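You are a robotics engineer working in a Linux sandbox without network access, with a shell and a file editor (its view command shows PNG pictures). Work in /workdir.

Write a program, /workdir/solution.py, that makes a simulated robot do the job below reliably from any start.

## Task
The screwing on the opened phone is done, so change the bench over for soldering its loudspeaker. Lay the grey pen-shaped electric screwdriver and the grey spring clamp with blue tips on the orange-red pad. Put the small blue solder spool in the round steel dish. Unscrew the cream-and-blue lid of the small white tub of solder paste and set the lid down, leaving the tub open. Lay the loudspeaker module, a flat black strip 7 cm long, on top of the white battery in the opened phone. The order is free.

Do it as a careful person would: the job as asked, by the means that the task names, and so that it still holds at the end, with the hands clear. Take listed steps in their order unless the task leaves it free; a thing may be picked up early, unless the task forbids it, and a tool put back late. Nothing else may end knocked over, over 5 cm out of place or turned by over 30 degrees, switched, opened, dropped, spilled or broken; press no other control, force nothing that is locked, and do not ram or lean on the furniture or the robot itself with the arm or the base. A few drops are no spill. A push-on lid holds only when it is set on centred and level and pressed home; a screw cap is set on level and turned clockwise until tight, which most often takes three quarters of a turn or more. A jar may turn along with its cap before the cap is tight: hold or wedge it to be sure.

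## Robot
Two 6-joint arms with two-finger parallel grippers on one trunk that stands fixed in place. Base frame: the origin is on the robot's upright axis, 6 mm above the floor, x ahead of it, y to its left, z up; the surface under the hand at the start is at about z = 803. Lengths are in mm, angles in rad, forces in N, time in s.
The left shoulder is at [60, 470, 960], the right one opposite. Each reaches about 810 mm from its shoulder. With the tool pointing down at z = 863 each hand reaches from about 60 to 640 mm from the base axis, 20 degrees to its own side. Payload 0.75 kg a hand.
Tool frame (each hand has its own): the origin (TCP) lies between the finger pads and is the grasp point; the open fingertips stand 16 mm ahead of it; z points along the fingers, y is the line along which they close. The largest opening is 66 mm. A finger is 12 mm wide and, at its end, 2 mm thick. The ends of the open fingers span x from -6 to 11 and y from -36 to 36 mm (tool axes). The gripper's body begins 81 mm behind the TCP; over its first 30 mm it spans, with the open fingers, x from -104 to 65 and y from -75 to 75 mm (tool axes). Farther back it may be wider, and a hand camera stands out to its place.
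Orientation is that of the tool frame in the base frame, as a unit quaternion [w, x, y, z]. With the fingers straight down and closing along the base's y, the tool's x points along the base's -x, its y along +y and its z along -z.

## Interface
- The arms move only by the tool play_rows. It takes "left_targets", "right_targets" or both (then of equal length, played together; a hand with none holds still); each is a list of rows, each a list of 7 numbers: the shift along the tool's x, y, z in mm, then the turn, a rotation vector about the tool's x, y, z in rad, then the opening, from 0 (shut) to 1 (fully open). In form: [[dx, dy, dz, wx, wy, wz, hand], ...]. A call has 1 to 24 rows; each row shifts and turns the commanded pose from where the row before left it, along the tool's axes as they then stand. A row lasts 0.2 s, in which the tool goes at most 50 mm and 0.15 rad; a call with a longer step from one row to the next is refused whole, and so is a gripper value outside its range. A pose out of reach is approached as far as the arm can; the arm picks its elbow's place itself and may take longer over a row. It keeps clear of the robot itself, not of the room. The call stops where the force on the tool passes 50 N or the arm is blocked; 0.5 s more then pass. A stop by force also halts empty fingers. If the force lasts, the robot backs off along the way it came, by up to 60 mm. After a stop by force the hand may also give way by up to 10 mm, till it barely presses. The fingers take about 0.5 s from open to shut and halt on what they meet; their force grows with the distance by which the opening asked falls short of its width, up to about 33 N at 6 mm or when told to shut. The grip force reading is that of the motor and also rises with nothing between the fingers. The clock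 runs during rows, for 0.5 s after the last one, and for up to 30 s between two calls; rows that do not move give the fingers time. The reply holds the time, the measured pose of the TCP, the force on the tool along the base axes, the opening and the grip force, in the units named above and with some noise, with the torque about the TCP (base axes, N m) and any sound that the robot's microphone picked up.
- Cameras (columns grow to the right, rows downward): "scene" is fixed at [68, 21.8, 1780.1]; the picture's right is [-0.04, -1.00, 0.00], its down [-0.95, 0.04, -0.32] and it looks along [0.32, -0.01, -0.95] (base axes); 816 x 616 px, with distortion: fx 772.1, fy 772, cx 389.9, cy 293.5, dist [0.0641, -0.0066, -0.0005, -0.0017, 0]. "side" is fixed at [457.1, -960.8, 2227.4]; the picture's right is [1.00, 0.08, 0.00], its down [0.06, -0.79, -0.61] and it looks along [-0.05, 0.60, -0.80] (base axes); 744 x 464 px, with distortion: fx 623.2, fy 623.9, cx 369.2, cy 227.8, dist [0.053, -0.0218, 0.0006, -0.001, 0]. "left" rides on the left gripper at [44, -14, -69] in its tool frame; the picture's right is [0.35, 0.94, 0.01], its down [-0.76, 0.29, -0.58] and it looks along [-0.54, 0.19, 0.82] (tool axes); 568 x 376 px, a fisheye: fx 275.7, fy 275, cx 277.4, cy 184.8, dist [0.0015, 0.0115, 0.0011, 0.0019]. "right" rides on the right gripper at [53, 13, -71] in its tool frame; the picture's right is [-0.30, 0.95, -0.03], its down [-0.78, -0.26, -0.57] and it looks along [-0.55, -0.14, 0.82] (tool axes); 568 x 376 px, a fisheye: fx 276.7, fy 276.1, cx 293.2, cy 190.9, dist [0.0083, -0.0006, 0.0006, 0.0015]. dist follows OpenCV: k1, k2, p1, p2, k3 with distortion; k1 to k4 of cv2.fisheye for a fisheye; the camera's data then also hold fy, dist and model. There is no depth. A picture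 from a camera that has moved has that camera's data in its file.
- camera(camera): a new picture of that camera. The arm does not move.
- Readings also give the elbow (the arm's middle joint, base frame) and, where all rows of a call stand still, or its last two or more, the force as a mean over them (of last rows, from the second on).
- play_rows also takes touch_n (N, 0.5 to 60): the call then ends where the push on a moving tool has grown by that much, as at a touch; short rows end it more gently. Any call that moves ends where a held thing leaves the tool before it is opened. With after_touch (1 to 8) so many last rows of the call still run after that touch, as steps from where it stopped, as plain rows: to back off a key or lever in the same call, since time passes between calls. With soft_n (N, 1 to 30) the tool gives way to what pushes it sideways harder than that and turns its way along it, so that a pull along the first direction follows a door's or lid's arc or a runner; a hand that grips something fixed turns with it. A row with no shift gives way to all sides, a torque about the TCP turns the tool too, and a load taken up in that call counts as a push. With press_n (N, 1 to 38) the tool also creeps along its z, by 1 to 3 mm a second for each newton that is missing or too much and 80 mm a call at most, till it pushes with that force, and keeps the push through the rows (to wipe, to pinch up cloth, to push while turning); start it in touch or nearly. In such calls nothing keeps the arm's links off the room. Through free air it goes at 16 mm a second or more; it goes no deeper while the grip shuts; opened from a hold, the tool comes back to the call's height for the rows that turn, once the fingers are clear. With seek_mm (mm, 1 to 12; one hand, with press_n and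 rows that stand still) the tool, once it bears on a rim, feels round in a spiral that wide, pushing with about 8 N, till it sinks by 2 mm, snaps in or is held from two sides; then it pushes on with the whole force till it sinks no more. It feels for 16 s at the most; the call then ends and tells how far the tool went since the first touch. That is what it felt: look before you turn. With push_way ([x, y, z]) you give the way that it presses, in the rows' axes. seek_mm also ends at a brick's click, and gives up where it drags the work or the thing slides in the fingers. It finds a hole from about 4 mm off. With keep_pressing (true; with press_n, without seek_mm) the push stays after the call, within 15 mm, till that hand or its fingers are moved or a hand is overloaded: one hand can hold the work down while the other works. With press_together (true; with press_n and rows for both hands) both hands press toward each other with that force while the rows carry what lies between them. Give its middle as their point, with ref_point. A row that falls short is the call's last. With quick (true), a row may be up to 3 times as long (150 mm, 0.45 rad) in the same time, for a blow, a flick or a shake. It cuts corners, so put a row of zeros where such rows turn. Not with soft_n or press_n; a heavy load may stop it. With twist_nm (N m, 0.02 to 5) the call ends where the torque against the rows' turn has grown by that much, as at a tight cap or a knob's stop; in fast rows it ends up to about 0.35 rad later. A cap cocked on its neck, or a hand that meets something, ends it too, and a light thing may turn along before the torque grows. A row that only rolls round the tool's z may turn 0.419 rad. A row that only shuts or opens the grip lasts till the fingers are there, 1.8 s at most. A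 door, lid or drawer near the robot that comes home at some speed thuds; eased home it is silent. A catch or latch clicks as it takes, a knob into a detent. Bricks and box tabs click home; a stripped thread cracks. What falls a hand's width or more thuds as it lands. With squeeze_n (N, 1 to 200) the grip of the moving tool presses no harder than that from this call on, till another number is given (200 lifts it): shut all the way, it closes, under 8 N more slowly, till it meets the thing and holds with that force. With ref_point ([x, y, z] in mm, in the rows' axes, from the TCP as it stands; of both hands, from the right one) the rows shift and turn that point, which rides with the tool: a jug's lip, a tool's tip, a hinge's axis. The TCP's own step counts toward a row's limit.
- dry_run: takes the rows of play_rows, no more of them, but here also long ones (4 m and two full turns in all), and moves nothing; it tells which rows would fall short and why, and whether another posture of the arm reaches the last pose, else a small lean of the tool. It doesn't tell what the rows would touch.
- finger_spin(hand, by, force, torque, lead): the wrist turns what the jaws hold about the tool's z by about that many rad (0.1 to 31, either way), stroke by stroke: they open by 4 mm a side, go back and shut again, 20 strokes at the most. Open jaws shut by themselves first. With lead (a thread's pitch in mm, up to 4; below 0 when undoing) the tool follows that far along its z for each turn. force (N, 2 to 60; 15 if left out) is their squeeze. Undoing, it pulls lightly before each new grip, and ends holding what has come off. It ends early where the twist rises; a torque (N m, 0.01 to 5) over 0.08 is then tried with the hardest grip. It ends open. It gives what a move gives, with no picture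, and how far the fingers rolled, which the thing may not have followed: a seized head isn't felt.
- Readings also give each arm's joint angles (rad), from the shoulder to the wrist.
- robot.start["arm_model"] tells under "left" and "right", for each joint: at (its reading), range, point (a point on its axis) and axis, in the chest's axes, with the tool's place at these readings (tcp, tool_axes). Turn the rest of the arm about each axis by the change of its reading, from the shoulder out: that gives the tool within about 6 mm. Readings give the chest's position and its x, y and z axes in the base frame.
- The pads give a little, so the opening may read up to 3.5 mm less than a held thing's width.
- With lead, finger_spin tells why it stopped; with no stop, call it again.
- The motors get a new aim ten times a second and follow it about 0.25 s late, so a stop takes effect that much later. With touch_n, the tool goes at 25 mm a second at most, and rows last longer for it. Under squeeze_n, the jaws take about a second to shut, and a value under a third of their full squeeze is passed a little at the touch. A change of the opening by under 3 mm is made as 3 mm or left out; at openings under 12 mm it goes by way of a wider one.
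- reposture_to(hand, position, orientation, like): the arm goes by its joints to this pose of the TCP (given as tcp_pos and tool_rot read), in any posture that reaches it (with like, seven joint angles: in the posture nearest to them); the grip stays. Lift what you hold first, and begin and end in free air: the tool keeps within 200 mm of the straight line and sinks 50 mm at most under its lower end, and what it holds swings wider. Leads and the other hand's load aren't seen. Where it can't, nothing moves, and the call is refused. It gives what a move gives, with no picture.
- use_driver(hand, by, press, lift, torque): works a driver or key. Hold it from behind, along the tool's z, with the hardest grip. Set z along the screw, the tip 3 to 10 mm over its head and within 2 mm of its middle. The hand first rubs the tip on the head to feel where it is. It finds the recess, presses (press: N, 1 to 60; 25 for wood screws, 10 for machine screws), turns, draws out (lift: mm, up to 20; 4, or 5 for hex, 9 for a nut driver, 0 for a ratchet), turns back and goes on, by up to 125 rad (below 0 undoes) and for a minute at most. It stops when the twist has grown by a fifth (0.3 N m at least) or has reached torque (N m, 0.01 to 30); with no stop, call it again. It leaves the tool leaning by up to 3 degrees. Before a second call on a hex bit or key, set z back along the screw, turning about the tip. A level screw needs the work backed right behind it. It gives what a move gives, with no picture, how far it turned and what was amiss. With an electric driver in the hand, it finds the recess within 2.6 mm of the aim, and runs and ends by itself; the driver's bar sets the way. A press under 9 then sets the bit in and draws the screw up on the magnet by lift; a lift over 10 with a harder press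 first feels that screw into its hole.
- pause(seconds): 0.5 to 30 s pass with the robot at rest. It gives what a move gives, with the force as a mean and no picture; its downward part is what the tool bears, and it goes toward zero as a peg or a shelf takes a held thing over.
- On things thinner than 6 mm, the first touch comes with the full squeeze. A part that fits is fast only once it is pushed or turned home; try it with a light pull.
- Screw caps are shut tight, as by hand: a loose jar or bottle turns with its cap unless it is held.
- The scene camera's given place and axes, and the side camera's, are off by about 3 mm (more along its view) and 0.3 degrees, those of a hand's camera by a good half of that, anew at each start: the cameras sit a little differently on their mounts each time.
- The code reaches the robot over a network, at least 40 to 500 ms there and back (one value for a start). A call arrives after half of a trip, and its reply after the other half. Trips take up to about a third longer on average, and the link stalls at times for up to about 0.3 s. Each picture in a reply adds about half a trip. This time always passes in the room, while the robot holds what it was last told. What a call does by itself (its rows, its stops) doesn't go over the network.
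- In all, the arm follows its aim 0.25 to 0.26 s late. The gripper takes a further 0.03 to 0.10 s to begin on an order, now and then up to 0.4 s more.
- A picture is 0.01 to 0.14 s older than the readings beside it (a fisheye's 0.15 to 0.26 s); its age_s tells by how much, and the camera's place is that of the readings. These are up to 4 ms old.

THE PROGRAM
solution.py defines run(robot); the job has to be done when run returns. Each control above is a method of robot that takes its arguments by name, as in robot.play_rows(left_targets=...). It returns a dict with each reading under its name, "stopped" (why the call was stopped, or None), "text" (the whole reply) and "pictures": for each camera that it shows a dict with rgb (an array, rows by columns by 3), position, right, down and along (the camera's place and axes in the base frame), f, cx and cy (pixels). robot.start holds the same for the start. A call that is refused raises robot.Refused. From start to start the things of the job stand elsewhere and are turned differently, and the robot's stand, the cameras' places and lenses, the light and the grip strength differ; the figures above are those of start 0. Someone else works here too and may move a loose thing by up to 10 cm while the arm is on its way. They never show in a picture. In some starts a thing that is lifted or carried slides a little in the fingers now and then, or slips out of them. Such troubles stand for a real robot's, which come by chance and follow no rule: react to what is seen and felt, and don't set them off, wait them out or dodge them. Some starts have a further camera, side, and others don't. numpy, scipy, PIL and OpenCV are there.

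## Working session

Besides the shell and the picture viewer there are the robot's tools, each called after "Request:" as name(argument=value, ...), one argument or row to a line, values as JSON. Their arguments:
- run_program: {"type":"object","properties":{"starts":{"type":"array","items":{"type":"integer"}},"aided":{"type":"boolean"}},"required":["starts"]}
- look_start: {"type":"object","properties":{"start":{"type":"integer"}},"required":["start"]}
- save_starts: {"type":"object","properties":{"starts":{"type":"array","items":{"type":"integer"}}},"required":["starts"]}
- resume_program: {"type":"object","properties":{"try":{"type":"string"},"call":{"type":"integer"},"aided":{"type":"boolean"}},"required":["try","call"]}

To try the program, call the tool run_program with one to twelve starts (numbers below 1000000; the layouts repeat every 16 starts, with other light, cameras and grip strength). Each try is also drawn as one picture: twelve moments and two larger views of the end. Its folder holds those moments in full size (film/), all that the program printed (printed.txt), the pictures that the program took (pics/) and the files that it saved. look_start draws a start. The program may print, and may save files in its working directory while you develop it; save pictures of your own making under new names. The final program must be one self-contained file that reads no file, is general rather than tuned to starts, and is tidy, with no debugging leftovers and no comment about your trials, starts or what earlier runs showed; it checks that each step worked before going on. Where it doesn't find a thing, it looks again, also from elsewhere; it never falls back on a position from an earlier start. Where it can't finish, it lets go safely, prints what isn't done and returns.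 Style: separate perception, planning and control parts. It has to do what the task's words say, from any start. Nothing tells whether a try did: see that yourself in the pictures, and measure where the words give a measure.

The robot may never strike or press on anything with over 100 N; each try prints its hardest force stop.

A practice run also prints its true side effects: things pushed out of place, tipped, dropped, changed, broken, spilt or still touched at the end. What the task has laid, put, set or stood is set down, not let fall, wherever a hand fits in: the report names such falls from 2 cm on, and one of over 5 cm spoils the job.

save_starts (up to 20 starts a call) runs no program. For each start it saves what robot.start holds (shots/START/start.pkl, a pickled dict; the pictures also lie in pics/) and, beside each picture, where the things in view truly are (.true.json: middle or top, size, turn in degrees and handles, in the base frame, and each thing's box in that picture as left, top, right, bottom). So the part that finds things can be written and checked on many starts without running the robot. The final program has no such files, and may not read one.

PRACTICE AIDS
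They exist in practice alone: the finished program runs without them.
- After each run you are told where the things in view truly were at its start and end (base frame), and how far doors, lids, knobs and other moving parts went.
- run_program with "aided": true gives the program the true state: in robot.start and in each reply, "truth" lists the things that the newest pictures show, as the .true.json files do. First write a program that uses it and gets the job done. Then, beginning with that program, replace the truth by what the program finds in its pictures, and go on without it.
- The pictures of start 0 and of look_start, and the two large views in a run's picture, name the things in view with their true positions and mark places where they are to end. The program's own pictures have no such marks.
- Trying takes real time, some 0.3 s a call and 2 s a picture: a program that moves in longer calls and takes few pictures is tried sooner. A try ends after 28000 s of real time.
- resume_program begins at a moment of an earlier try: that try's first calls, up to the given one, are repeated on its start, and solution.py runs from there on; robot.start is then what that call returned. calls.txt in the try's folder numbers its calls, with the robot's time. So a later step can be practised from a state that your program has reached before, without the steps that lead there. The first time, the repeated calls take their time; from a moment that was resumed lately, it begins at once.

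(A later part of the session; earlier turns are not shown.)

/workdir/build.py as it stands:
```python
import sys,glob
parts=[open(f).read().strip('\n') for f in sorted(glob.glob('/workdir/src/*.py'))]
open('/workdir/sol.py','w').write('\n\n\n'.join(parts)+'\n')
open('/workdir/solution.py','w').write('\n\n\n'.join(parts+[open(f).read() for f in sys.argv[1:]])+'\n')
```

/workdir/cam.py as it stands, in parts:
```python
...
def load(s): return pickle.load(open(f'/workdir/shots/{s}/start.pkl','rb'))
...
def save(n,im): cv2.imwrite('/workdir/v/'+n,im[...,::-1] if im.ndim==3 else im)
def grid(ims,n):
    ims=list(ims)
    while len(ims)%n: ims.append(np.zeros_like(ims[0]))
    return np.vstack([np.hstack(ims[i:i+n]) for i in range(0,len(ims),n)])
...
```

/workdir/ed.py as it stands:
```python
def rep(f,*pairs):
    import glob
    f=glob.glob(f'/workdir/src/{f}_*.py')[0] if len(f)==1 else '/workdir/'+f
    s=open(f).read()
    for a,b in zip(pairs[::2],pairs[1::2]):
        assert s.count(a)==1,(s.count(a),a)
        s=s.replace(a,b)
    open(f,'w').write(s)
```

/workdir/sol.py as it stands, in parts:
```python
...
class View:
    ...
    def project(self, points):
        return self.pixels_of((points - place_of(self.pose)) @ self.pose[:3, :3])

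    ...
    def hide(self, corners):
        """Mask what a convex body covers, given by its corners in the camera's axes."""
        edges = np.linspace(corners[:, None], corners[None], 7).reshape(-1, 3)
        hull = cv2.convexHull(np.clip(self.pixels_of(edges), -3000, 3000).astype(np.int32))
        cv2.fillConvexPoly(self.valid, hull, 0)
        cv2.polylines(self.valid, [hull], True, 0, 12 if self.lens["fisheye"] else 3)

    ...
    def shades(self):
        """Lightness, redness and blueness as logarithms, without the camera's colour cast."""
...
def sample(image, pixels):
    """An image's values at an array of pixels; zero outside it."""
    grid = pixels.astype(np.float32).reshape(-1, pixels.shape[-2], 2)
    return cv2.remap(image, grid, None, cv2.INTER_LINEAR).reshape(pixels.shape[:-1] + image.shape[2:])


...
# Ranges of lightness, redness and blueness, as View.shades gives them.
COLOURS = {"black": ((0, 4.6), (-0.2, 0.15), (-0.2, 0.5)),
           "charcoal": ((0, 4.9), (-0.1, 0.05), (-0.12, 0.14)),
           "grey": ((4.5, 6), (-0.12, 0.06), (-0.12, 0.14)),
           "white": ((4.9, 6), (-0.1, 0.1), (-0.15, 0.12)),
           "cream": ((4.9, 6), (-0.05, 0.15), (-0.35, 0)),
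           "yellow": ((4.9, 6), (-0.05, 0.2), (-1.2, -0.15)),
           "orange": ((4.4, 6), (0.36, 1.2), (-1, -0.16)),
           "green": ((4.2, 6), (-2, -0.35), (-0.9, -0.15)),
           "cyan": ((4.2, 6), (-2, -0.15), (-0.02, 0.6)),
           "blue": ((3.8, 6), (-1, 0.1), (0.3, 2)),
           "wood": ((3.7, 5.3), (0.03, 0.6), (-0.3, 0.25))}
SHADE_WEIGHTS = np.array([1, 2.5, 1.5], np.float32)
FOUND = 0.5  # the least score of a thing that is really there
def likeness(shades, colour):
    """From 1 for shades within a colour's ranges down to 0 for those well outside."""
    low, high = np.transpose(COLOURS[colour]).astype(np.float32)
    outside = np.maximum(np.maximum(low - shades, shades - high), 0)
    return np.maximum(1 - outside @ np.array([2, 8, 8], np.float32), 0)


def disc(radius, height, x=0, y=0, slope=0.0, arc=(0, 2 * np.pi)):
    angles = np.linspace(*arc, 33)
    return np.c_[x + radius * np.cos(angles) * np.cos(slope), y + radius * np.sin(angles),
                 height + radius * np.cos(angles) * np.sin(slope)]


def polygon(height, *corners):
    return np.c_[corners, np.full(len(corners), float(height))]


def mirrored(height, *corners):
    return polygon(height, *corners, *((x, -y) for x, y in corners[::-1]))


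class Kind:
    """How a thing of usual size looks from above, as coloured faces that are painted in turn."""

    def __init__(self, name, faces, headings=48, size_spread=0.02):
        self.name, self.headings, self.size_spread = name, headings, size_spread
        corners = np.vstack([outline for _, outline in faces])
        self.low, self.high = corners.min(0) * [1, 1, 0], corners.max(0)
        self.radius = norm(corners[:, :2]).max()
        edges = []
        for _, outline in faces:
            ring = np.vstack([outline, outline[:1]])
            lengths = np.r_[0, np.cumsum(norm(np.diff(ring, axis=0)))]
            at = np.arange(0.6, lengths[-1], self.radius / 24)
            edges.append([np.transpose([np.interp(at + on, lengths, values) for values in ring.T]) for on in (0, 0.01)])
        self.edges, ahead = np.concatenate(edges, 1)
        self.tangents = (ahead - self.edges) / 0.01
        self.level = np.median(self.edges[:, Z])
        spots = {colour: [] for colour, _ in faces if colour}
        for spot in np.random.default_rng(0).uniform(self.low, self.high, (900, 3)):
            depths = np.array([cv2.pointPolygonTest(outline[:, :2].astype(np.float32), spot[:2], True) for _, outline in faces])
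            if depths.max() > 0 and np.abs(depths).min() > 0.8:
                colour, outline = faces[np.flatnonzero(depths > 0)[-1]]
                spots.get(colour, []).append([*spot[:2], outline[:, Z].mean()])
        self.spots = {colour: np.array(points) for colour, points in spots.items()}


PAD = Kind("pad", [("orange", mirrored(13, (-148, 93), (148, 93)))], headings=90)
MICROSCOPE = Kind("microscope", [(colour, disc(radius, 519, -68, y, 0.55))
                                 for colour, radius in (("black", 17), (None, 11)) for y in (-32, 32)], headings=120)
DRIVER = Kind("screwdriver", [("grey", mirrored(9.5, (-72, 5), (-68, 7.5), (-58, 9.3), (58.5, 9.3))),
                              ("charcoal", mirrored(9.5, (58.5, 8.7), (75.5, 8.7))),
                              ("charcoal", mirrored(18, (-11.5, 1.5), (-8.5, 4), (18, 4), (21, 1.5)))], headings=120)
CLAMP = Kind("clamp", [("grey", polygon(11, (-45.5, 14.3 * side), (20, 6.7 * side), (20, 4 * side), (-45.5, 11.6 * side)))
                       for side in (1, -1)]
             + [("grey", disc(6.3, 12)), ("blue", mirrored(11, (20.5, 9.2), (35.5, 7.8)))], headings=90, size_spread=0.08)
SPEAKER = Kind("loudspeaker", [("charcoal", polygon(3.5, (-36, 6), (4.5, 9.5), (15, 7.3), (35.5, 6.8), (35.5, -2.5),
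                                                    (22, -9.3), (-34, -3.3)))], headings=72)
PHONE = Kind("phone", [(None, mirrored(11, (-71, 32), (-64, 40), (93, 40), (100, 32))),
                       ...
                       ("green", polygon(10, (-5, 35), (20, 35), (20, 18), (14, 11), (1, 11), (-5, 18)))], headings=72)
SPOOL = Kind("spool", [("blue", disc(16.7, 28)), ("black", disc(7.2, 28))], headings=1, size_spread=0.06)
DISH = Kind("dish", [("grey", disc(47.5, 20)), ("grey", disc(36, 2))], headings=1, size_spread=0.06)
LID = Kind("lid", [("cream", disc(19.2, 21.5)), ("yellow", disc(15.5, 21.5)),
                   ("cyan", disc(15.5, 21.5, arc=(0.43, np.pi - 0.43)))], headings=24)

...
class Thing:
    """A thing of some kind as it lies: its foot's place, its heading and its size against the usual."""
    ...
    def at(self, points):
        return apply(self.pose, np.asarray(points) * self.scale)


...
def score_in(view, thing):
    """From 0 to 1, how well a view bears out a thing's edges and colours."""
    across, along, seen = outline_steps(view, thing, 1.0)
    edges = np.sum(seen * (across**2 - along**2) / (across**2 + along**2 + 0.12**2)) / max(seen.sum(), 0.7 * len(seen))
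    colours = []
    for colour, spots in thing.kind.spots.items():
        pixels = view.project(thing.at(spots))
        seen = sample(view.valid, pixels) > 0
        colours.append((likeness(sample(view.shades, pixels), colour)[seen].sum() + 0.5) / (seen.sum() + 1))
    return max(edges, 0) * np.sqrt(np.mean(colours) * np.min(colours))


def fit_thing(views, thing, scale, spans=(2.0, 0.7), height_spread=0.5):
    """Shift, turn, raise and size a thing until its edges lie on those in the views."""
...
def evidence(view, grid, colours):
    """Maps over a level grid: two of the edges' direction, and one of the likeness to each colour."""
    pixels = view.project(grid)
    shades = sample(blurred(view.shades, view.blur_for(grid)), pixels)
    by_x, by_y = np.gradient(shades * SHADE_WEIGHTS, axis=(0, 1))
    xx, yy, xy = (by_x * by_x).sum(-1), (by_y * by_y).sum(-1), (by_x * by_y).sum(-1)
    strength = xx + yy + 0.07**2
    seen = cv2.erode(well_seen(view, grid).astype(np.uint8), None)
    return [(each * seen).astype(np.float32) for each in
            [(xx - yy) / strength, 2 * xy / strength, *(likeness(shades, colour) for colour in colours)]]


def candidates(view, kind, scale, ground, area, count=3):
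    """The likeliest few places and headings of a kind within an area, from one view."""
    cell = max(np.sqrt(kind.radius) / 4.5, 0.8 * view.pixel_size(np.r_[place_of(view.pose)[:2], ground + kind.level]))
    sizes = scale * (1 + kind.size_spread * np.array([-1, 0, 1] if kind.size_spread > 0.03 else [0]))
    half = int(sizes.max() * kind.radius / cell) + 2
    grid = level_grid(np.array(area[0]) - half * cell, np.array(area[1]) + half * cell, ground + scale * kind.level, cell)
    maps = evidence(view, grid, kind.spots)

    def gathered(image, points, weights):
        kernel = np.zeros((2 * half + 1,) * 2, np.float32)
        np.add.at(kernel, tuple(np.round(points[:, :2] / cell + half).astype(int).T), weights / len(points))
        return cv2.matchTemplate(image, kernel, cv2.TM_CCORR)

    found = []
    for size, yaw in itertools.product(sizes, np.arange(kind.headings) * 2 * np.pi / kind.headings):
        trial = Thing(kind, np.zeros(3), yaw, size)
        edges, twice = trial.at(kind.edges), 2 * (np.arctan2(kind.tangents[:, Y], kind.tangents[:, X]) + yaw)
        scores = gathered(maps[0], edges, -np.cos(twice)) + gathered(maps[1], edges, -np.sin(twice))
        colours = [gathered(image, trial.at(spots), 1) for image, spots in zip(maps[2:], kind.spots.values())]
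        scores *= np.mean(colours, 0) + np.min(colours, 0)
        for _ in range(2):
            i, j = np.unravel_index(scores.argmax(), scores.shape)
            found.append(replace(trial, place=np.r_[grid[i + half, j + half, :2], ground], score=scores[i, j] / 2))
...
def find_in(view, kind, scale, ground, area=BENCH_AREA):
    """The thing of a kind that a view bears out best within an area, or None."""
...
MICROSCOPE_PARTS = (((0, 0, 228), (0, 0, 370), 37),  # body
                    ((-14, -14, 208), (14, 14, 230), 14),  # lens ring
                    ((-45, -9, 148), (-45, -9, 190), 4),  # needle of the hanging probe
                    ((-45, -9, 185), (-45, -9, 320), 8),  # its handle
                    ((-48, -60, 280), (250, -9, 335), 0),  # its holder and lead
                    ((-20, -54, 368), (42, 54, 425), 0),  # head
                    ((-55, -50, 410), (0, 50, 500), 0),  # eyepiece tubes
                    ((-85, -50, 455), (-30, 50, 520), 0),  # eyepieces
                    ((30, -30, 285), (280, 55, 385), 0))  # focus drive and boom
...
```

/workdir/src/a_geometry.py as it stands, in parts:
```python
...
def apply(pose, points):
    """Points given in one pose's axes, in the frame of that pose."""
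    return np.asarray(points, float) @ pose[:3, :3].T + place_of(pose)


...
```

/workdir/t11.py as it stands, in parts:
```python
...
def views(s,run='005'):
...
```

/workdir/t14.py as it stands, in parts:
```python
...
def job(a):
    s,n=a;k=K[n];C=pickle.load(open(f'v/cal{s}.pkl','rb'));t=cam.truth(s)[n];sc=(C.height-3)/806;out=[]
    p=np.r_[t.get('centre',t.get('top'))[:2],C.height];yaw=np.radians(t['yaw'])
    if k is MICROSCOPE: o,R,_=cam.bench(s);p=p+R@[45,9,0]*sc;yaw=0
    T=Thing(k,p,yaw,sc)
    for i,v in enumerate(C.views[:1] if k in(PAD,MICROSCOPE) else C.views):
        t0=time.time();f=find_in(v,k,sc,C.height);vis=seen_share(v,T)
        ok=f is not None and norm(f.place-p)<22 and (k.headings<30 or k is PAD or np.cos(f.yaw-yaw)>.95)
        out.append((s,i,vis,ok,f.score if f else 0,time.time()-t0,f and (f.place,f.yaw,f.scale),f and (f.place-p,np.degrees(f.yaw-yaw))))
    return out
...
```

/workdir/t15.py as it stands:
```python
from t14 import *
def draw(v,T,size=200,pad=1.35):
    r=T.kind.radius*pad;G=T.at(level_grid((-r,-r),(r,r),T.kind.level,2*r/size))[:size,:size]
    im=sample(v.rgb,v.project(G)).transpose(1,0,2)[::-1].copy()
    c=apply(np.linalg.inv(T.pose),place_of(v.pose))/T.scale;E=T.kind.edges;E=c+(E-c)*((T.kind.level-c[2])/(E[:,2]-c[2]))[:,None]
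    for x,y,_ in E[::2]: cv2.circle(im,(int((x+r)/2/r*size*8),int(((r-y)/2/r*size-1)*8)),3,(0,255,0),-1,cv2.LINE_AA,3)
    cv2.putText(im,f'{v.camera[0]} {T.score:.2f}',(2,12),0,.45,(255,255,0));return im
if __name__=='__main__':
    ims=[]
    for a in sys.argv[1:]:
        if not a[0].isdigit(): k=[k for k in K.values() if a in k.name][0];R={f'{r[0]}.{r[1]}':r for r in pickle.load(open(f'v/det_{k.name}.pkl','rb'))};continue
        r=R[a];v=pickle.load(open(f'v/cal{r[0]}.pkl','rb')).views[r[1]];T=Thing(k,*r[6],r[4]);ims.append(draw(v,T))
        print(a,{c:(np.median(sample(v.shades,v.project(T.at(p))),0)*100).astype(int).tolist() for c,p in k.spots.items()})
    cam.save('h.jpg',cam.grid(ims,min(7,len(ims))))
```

View /workdir/v/h.jpg

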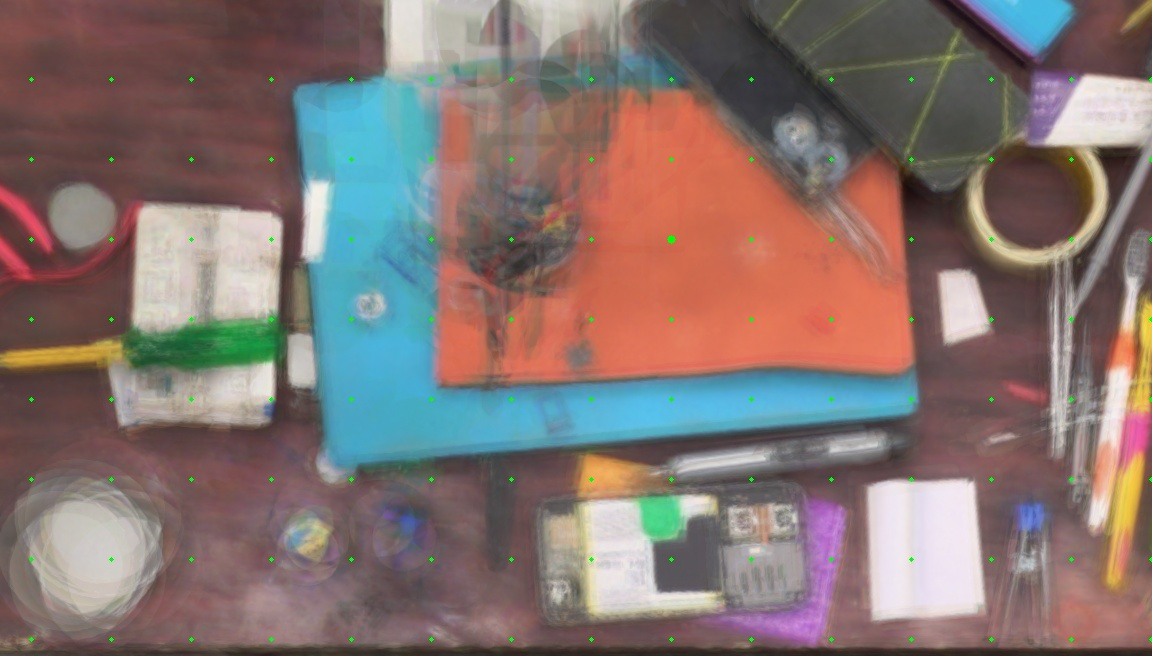

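```bash
cd /workdir && python3 - <<'E'
from ed import rep
rep('d','"black": ((0, 4.6), (-0.2, 0.15), (-0.2, 0.5))','"black": ((0, 3.9), (-0.5, 0.3), (-0.3, 1.2))',
'(0.36, 1.2), (-1, -0.16)','(0.42, 1.2), (-1, -0.06)','"blue": ((3.8, 6), (-1, 0.1), (0.3, 2))','"blue": ((4.1, 6), (-1, 0.1), (0.3, 2))',
'''    low, high = np.transpose(COLOURS''','''    if colour.startswith("not "):
        return 1 - likeness(shades, colour[4:])
    low, high = np.transpose(COLOURS''',
'size_spread=0.02):','size_spread=0.02, beside=None):',
'''        spots = {colour: [] for colour, _ in faces if colour}
        for spot in np.random.default_rng(0).uniform(self.low, self.high, (900, 3)):''','''        spots = {colour: [] for colour in [*dict(faces), beside] if colour}
        for spot in np.random.default_rng(0).uniform(self.low - 8, self.high + 8, (1500, 3)):''',
'''        self.spots = {''','''            elif beside and -8 < depths.max() < -4:
                spots[beside].append([*spot[:2], 0])
        self.spots = {''',
'''PAD = Kind("pad", [("orange", mirrored(13, (-148, 93), (148, 93)))], headings=90)''',
'''PAD = Kind("pad", [("cyan", polygon(10, (-142, 208), (95, 235), (100, 150), (-96, 152), (-88, -152), (-109, -153))),
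                   ("orange", polygon(13, (-91, 146), (94, 143), (93, -140), (-81, -152)))], headings=120)''',
'disc(radius, 519, -68, y, 0.55)','disc(radius, 478, 0, y, 0.55)','(("black", 17), (None, 11)) for y in (-32, 32)','(("charcoal", 18), (None, 12)) for y in (-34, 34)',
'(22, -9.3), (-34, -3.3)))], headings=72)','(22, -9.3), (-34, -3.3)))], headings=72, beside="not charcoal")')
rep('t14.py','[45,9,0]*sc;yaw=0','[-20,8.5,0]*sc;yaw=0\n    if k is PAD: yaw+=np.pi/2','k.headings<30 or k is PAD','k.headings<30 or k is MICROSCOPE')
rep('e','((-85, -50, 455), (-30, 50, 520), 0)','((-82, -52, 445), (-30, 52, 495), 0)','((-55, -50, 410), (0, 50, 500), 0)','((-55, -52, 410), (0, 52, 480), 0)')
E
export OMP_NUM_THREADS=1 OPENBLAS_NUM_THREADS=1; python3 build.py; timeout 570 python3 -u t14.py pad probe spool speaker driver clamp battery
```

```text
heat pad t 0.7 
 scene [53, 31, 37, 48, -26, 36, 27, 47, 48, 39, 33, 44]
[[ 3.8 -0.9  2.7 -3.7  2.9 -4.1  0.4 -3.6 -1.4  4.6 -2.7]
 [ 0.1  0.2  7.4  2.2 -2.   0.9  4.4  3.4  0.3  3.7  0.9]
 [ 0.1  0.1  0.9  0.5 -0.3 -0.2  1.2  0.4 -0.1 -0.1 -1. ]]
red test probe t 0.9 
 scene [66, 63, 65, 77, 52, 83, 61, 79, 60, 80, 55, 69]
[[ 8.1  1.4  1.  -0.7 -4.1  7.8  0.1  4.6  2.8  1.   5.6  1.8]
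 [-1.3 -0.1  4.2 -1.7  5.4 -2.1  0.5  0.8 -0.1 -0.2  0.9  0.1]
 [-2.8  2.5 -2.6 -5.5  5.7  5.8 -2.2  7.3  2.4 -4.9 -2.6  1.1]]
electric screwdriver t 0.5 
 scene [69, 54, 62, 57, 63, 71, 62, 58, 58, 67, 58, 56]
 true [46.8 57.9 70.3 75.8] missed 3.1:54 
 false 3.1:54 10.3:39 14.3:39 8.3:38 12.3:38 7.3:38
spring clamp t 1.3 
 scene [66, 44, 56, 70, 66, 72, 67, 58, 71, 69, 71, 68]
 true [41.5 60.3 70.8 73.9] missed  
 false 8.2:30 5.3:30 12.4:26 5.2:26 1.2:25 1.4:24multiprocessing.pool.RemoteTraceback: 
"""
Traceback (most recent call last):
  File "/workdir/t14.py", line 11, in job
    t0=time.time();f=find_in(v,k,sc,C.height);vis=seen_share(v,T)
                     ~~~~~~~^^^^^^^^^^^^^^^^^
  File "/workdir/sol.py", line 749, in find_in
    fitted = [fit_thing([view], thing, scale) for thing in candidates(view, kind, scale, ground, (seen.min(0), seen.max(0) + 8))]
                                                           ~~~~~~~~~~^^^^^^^^^^^^^^^^^^^^^^^^^^^^^^^^^^^^^^^^^^^^^^^^^^^^^^^^^^^
  File "/workdir/sol.py", line 730, in candidates
    colours = [gathered(image, trial.at(spots), 1) for image, spots in zip(maps[2:], kind.spots.values())]
               ~~~~~~~~^^^^^^^^^^^^^^^^^^^^^^^^^^^
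  File "/workdir/sol.py", line 722, in gathered
    np.add.at(kernel, tuple(np.round(points[:, :2] / cell + half).astype(int).T), weights / len(points))
    ~~~~~~~~~^^^^^^^^^^^^^^^^^^^^^^^^^^^^^^^^^^^^^^^^^^^^^^^^^^^^^^^^^^^^^^^^^^^^^^^^^^^^^^^^^^^^^^^^^^^
IndexError: index 58 is out of bounds for axis 0 with size 57
"""

The above exception was the direct cause of the following exception:

Traceback (most recent call last):
  File "/workdir/t14.py", line 19, in <module>
    with Pool(2) as P: R=sum(P.map(job,[(s,n) for s in(1,2,3,4,5,7,8,9,10,12,14,15)]),[])
                             ~~~~~^^^^^^^^^^^^^^^^^^^^^^^^^^^^^^^^^^^^^^^^^^^^^^^^^^^
IndexError: index 58 is out of bounds for axis 0 with size 57
```

```bash
cd /workdir && python3 - <<'E'
from ed import rep
rep('d','half = int(sizes.max() * kind.radius / cell) + 2','half = int(sizes.max() * (kind.radius + 8) / cell) + 1',
'faces, headings=48,','faces, headings=range(0, 360, 4),','np.arange(kind.headings) * 2 * np.pi / kind.headings','np.radians(kind.headings)',
'(-81, -152)))], headings=120)','(-81, -152)))], range(-40, 41, 2))','for y in (-34, 34)], headings=120)','for y in (-34, 34)], range(-40, 41, 4))',
'(21, 1.5)))], headings=120)','(21, 1.5)))], range(0, 360, 3))','headings=90, size_spread','size_spread','headings=72, beside','beside',', headings=72)',')',
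'28))], headings=1,','28))], [0],','2))], headings=1,','2))], [0],','headings=24','range(0, 360, 15)')
rep('t14.py','k.headings<30 or k is MICROSCOPE','len(k.headings)<30','''        t0=time.time();''','''        if k is PAD:
            m=find_in(v,MICROSCOPE,sc,C.height)
            for a,b,r in MICROSCOPE_PARTS: v.hide(apply(np.linalg.inv(v.pose),m.at(np.array(list(itertools.product(*zip(np.array(a)-.8*r,np.array(b)+.8*r))))+[65,0,0])))
        t0=time.time();''')
E
export OMP_NUM_THREADS=1 OPENBLAS_NUM_THREADS=1; python3 build.py; timeout 570 python3 -u t14.py pad probe spool speaker battery 2>&1 | tail -32
```

```text
heat pad t 0.2 
 scene [62, 52, 62, 61, -39, 58, 0, 63, 60, 58, 51, 58]
[[ 3.9 -0.2  2.9 -3.9  2.8  0.2 -3.1 -3.6  5.  -2.5]
 [ 0.4  1.2  7.8  1.6 -1.4  4.3  2.5 -2.7  3.8  0.9]
 [ 0.1 -0.   0.9  0.2 -0.2  1.1  0.1 -0.  -0.1 -1. ]]
red test probe t 0.3 
 scene [66, 63, 65, 77, 52, 83, 61, 79, 60, 80, 55, 69]
[[ 8.1  1.4  1.  -0.9 -4.1  7.7  0.1  4.5  2.7  0.9  5.6  1.8]
 [-1.3 -0.1  4.2 -1.7  5.3 -2.2  0.5  0.8 -0.1 -0.2  0.9  0.1]
 [-2.8  2.5 -2.6 -5.4  5.6  5.9 -2.2  7.3  2.3 -4.9 -2.6  1.1]]
loudspeaker module t 0.6 
 scene [73, 62, 70, 64, -49, 67, 59, 64, 68, 74, -55, -55]
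 true [36.6 49.4 66.  78. ] missed 8.4:42 9.1:57 15.4:38 
 false 4.2:58 9.1:57 8.3:57 7.1:55 2.11:53 10.2:53
phone battery t 0.5 
 scene [73, 73, 79, 78, 76, 77, 76, 73, 75, 78, 75, 75]
 true [61.3 65.6 71.8 76.9] missed  
 false 10.3:24 12.3:24 4.3:17 1.1:0 1.2:0 1.3:0
solder spool t 0.1 
 scene [72, 69, 79, 85, 75, 92, 81, 88, 78, 82, 91, 75]
 true [54.3 73.9 89.6 93.5] missed  
 false 1.1:0 1.2:0 1.7:0 1.8:0 1.9:0 1.10:0
```

```bash
cd /workdir && python3 t15.py pad 5.0 speaker 5.0 14.0 4.2 9.1 8.3 7.1 2.11 10.2 driver 3.1 >/dev/null; mv v/h.jpg v/h1.jpg; python3 - <<'E'
from t15 import *
R=pickle.load(open('v/det_loudspeaker.pkl','rb'));ims=[]
for s,i in [(5,0),(14,0),(15,0),(8,4),(15,4)]+[r[:2] for r in sorted([r for r in R if r[3] and r[2]>.8],key=lambda r:r[4])[:2]]:
    b=max([r for r in R if r[0]==s and r[3]],key=lambda r:r[4]);v=pickle.load(open(f'v/cal{s}.pkl','rb')).views[i]
    T=fit_thing([v],Thing(SPEAKER,*b[6]),b[6][2]);ims.append(draw(v,T))
    print(s,i,{c:(np.median(sample(v.shades,v.project(T.at(p))),0)*100).astype(int).tolist() for c,p in SPEAKER.spots.items()})
cam.save('h.jpg',np.vstack([cv2.imread('v/h1.jpg')[...,::-1],cam.grid(ims,7)]))
E
```

```text
5 0 {'charcoal': [440, -1, 4], 'not charcoal': [444, 15, 2]}
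14 0 {'charcoal': [430, -4, 3], 'not charcoal': [442, 10, -2]}
15 0 {'charcoal': [442, -3, 3], 'not charcoal': [465, 11, 0]}
8 4 {'charcoal': [439, -3, 4], 'not charcoal': [449, 10, 6]}
15 4 {'charcoal': [418, -4, 4], 'not charcoal': [441, 7, 1]}
15 6 {'charcoal': [416, -2, 5], 'not charcoal': [436, 12, 1]}
14 10 {'charcoal': [441, -2, 4], 'not charcoal': [458, 9, -1]}
```

View /workdir/v/h.jpg

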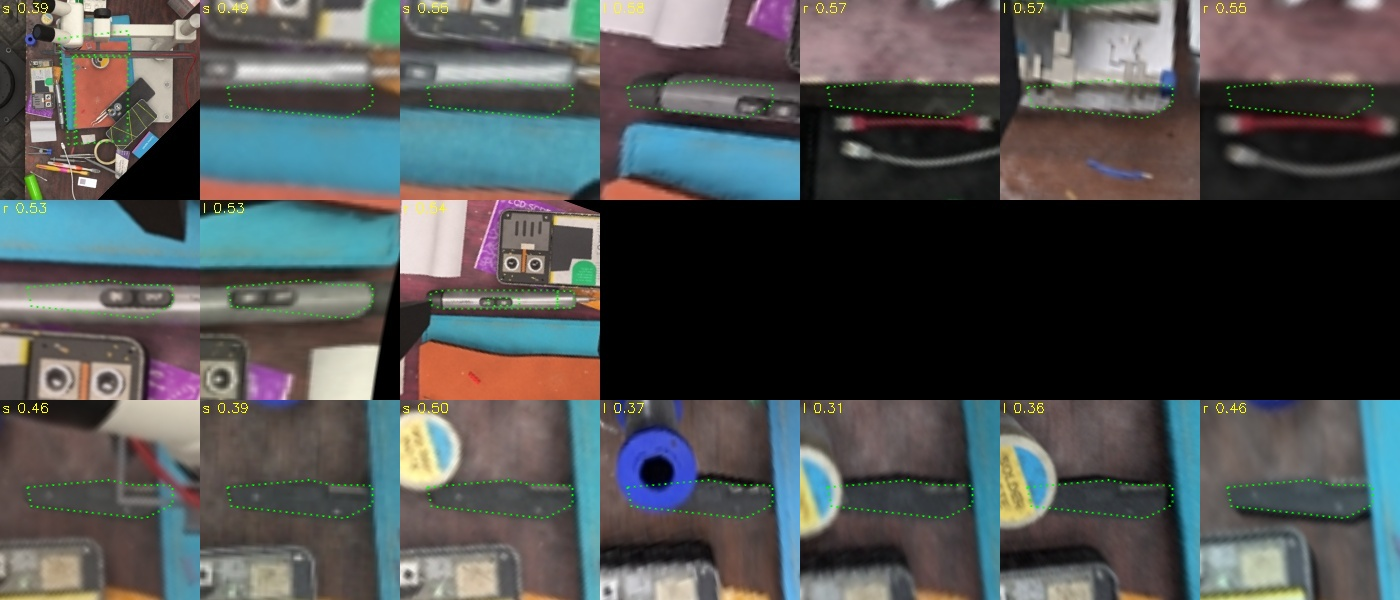

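```bash
cd /workdir && python3 - <<'E'
from ed import rep
rep('d','"charcoal": ((0, 4.9), (-0.1, 0.05), (-0.12, 0.14)),','"charcoal": ((0, 4.9), (-0.14, 0.06), (-0.12, 0.2)),\n           "slate": ((3.7, 5), (-0.12, 0.01), (-0.07, 0.12)),',
'[("charcoal", polygon(3.5','[("slate", polygon(3.5','not charcoal','not slate','np.array([2, 8, 8], np.float32)','np.array([2, 10, 8], np.float32)',
'''    return [(each * seen).astype(np.float32) for each in
            [(xx - yy) / strength, 2 * xy / strength, *(likeness(shades, colour) for colour in colours)]]''',
'''    return [seen * (xx - yy) / strength, seen * 2 * xy / strength,
            *(np.where(seen, likeness(shades, colour), np.float32(0.6)) for colour in colours)]''',
'''        colours.append((likeness(sample(view.shades, pixels), colour)[seen].sum() + 0.5) / (seen.sum() + 1))
''','''        shades = sample(view.shades, pixels)[seen]
        alike = likeness(shades, colour)
        if colour in EVEN_COLOURS and seen.any():
            alike *= np.abs(shades[:, 0] - np.median(shades[:, 0])) < 0.17
        colours.append((alike.sum() + 0.5) / (seen.sum() + 1))
''','SHADE_WEIGHTS =','EVEN_COLOURS = ("slate",)  # of matt faces, which are equally light all over\nSHADE_WEIGHTS =')
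E
export OMP_NUM_THREADS=1 OPENBLAS_NUM_THREADS=1; python3 build.py; timeout 570 python3 -u t14.py pad speaker driver 2>&1 | tail -32
```

```text
heat pad t 0.3 
 scene [61, 52, 62, 61, 50, 58, 49, 63, 60, 58, 50, 58]
[[ 3.9 -0.2  2.7 -3.9 -3.2  2.8 -4.1  0.2 -3.1 -3.6  5.  -2.5]
 [ 0.4  1.2  7.7  1.6  6.8 -1.4  0.6  4.3  2.5 -2.7  3.8  0.9]
 [ 0.1 -0.   0.9  0.2  0.5 -0.2  0.2  1.1  0.1 -0.  -0.1 -1. ]]
electric screwdriver t 0.5 
 scene [69, 54, 62, 58, 63, 71, 62, 58, 58, 73, 58, 56]
 true [38.5 62.7 70.5 75.9] missed 8.8:54 14.8:60 15.8:63 
 false 15.8:63 14.8:60 8.8:54 5.2:52 9.4:43 1.9:42
loudspeaker module t 0.6 
 scene [70, 56, 57, 65, -37, 69, 59, 64, 69, 72, 53, 57]
 true [35.  56.2 69.  74.3] missed 2.10:29 
 false 1.7:67 15.2:49 9.11:45 2.1:44 8.11:42 4.2:41
```

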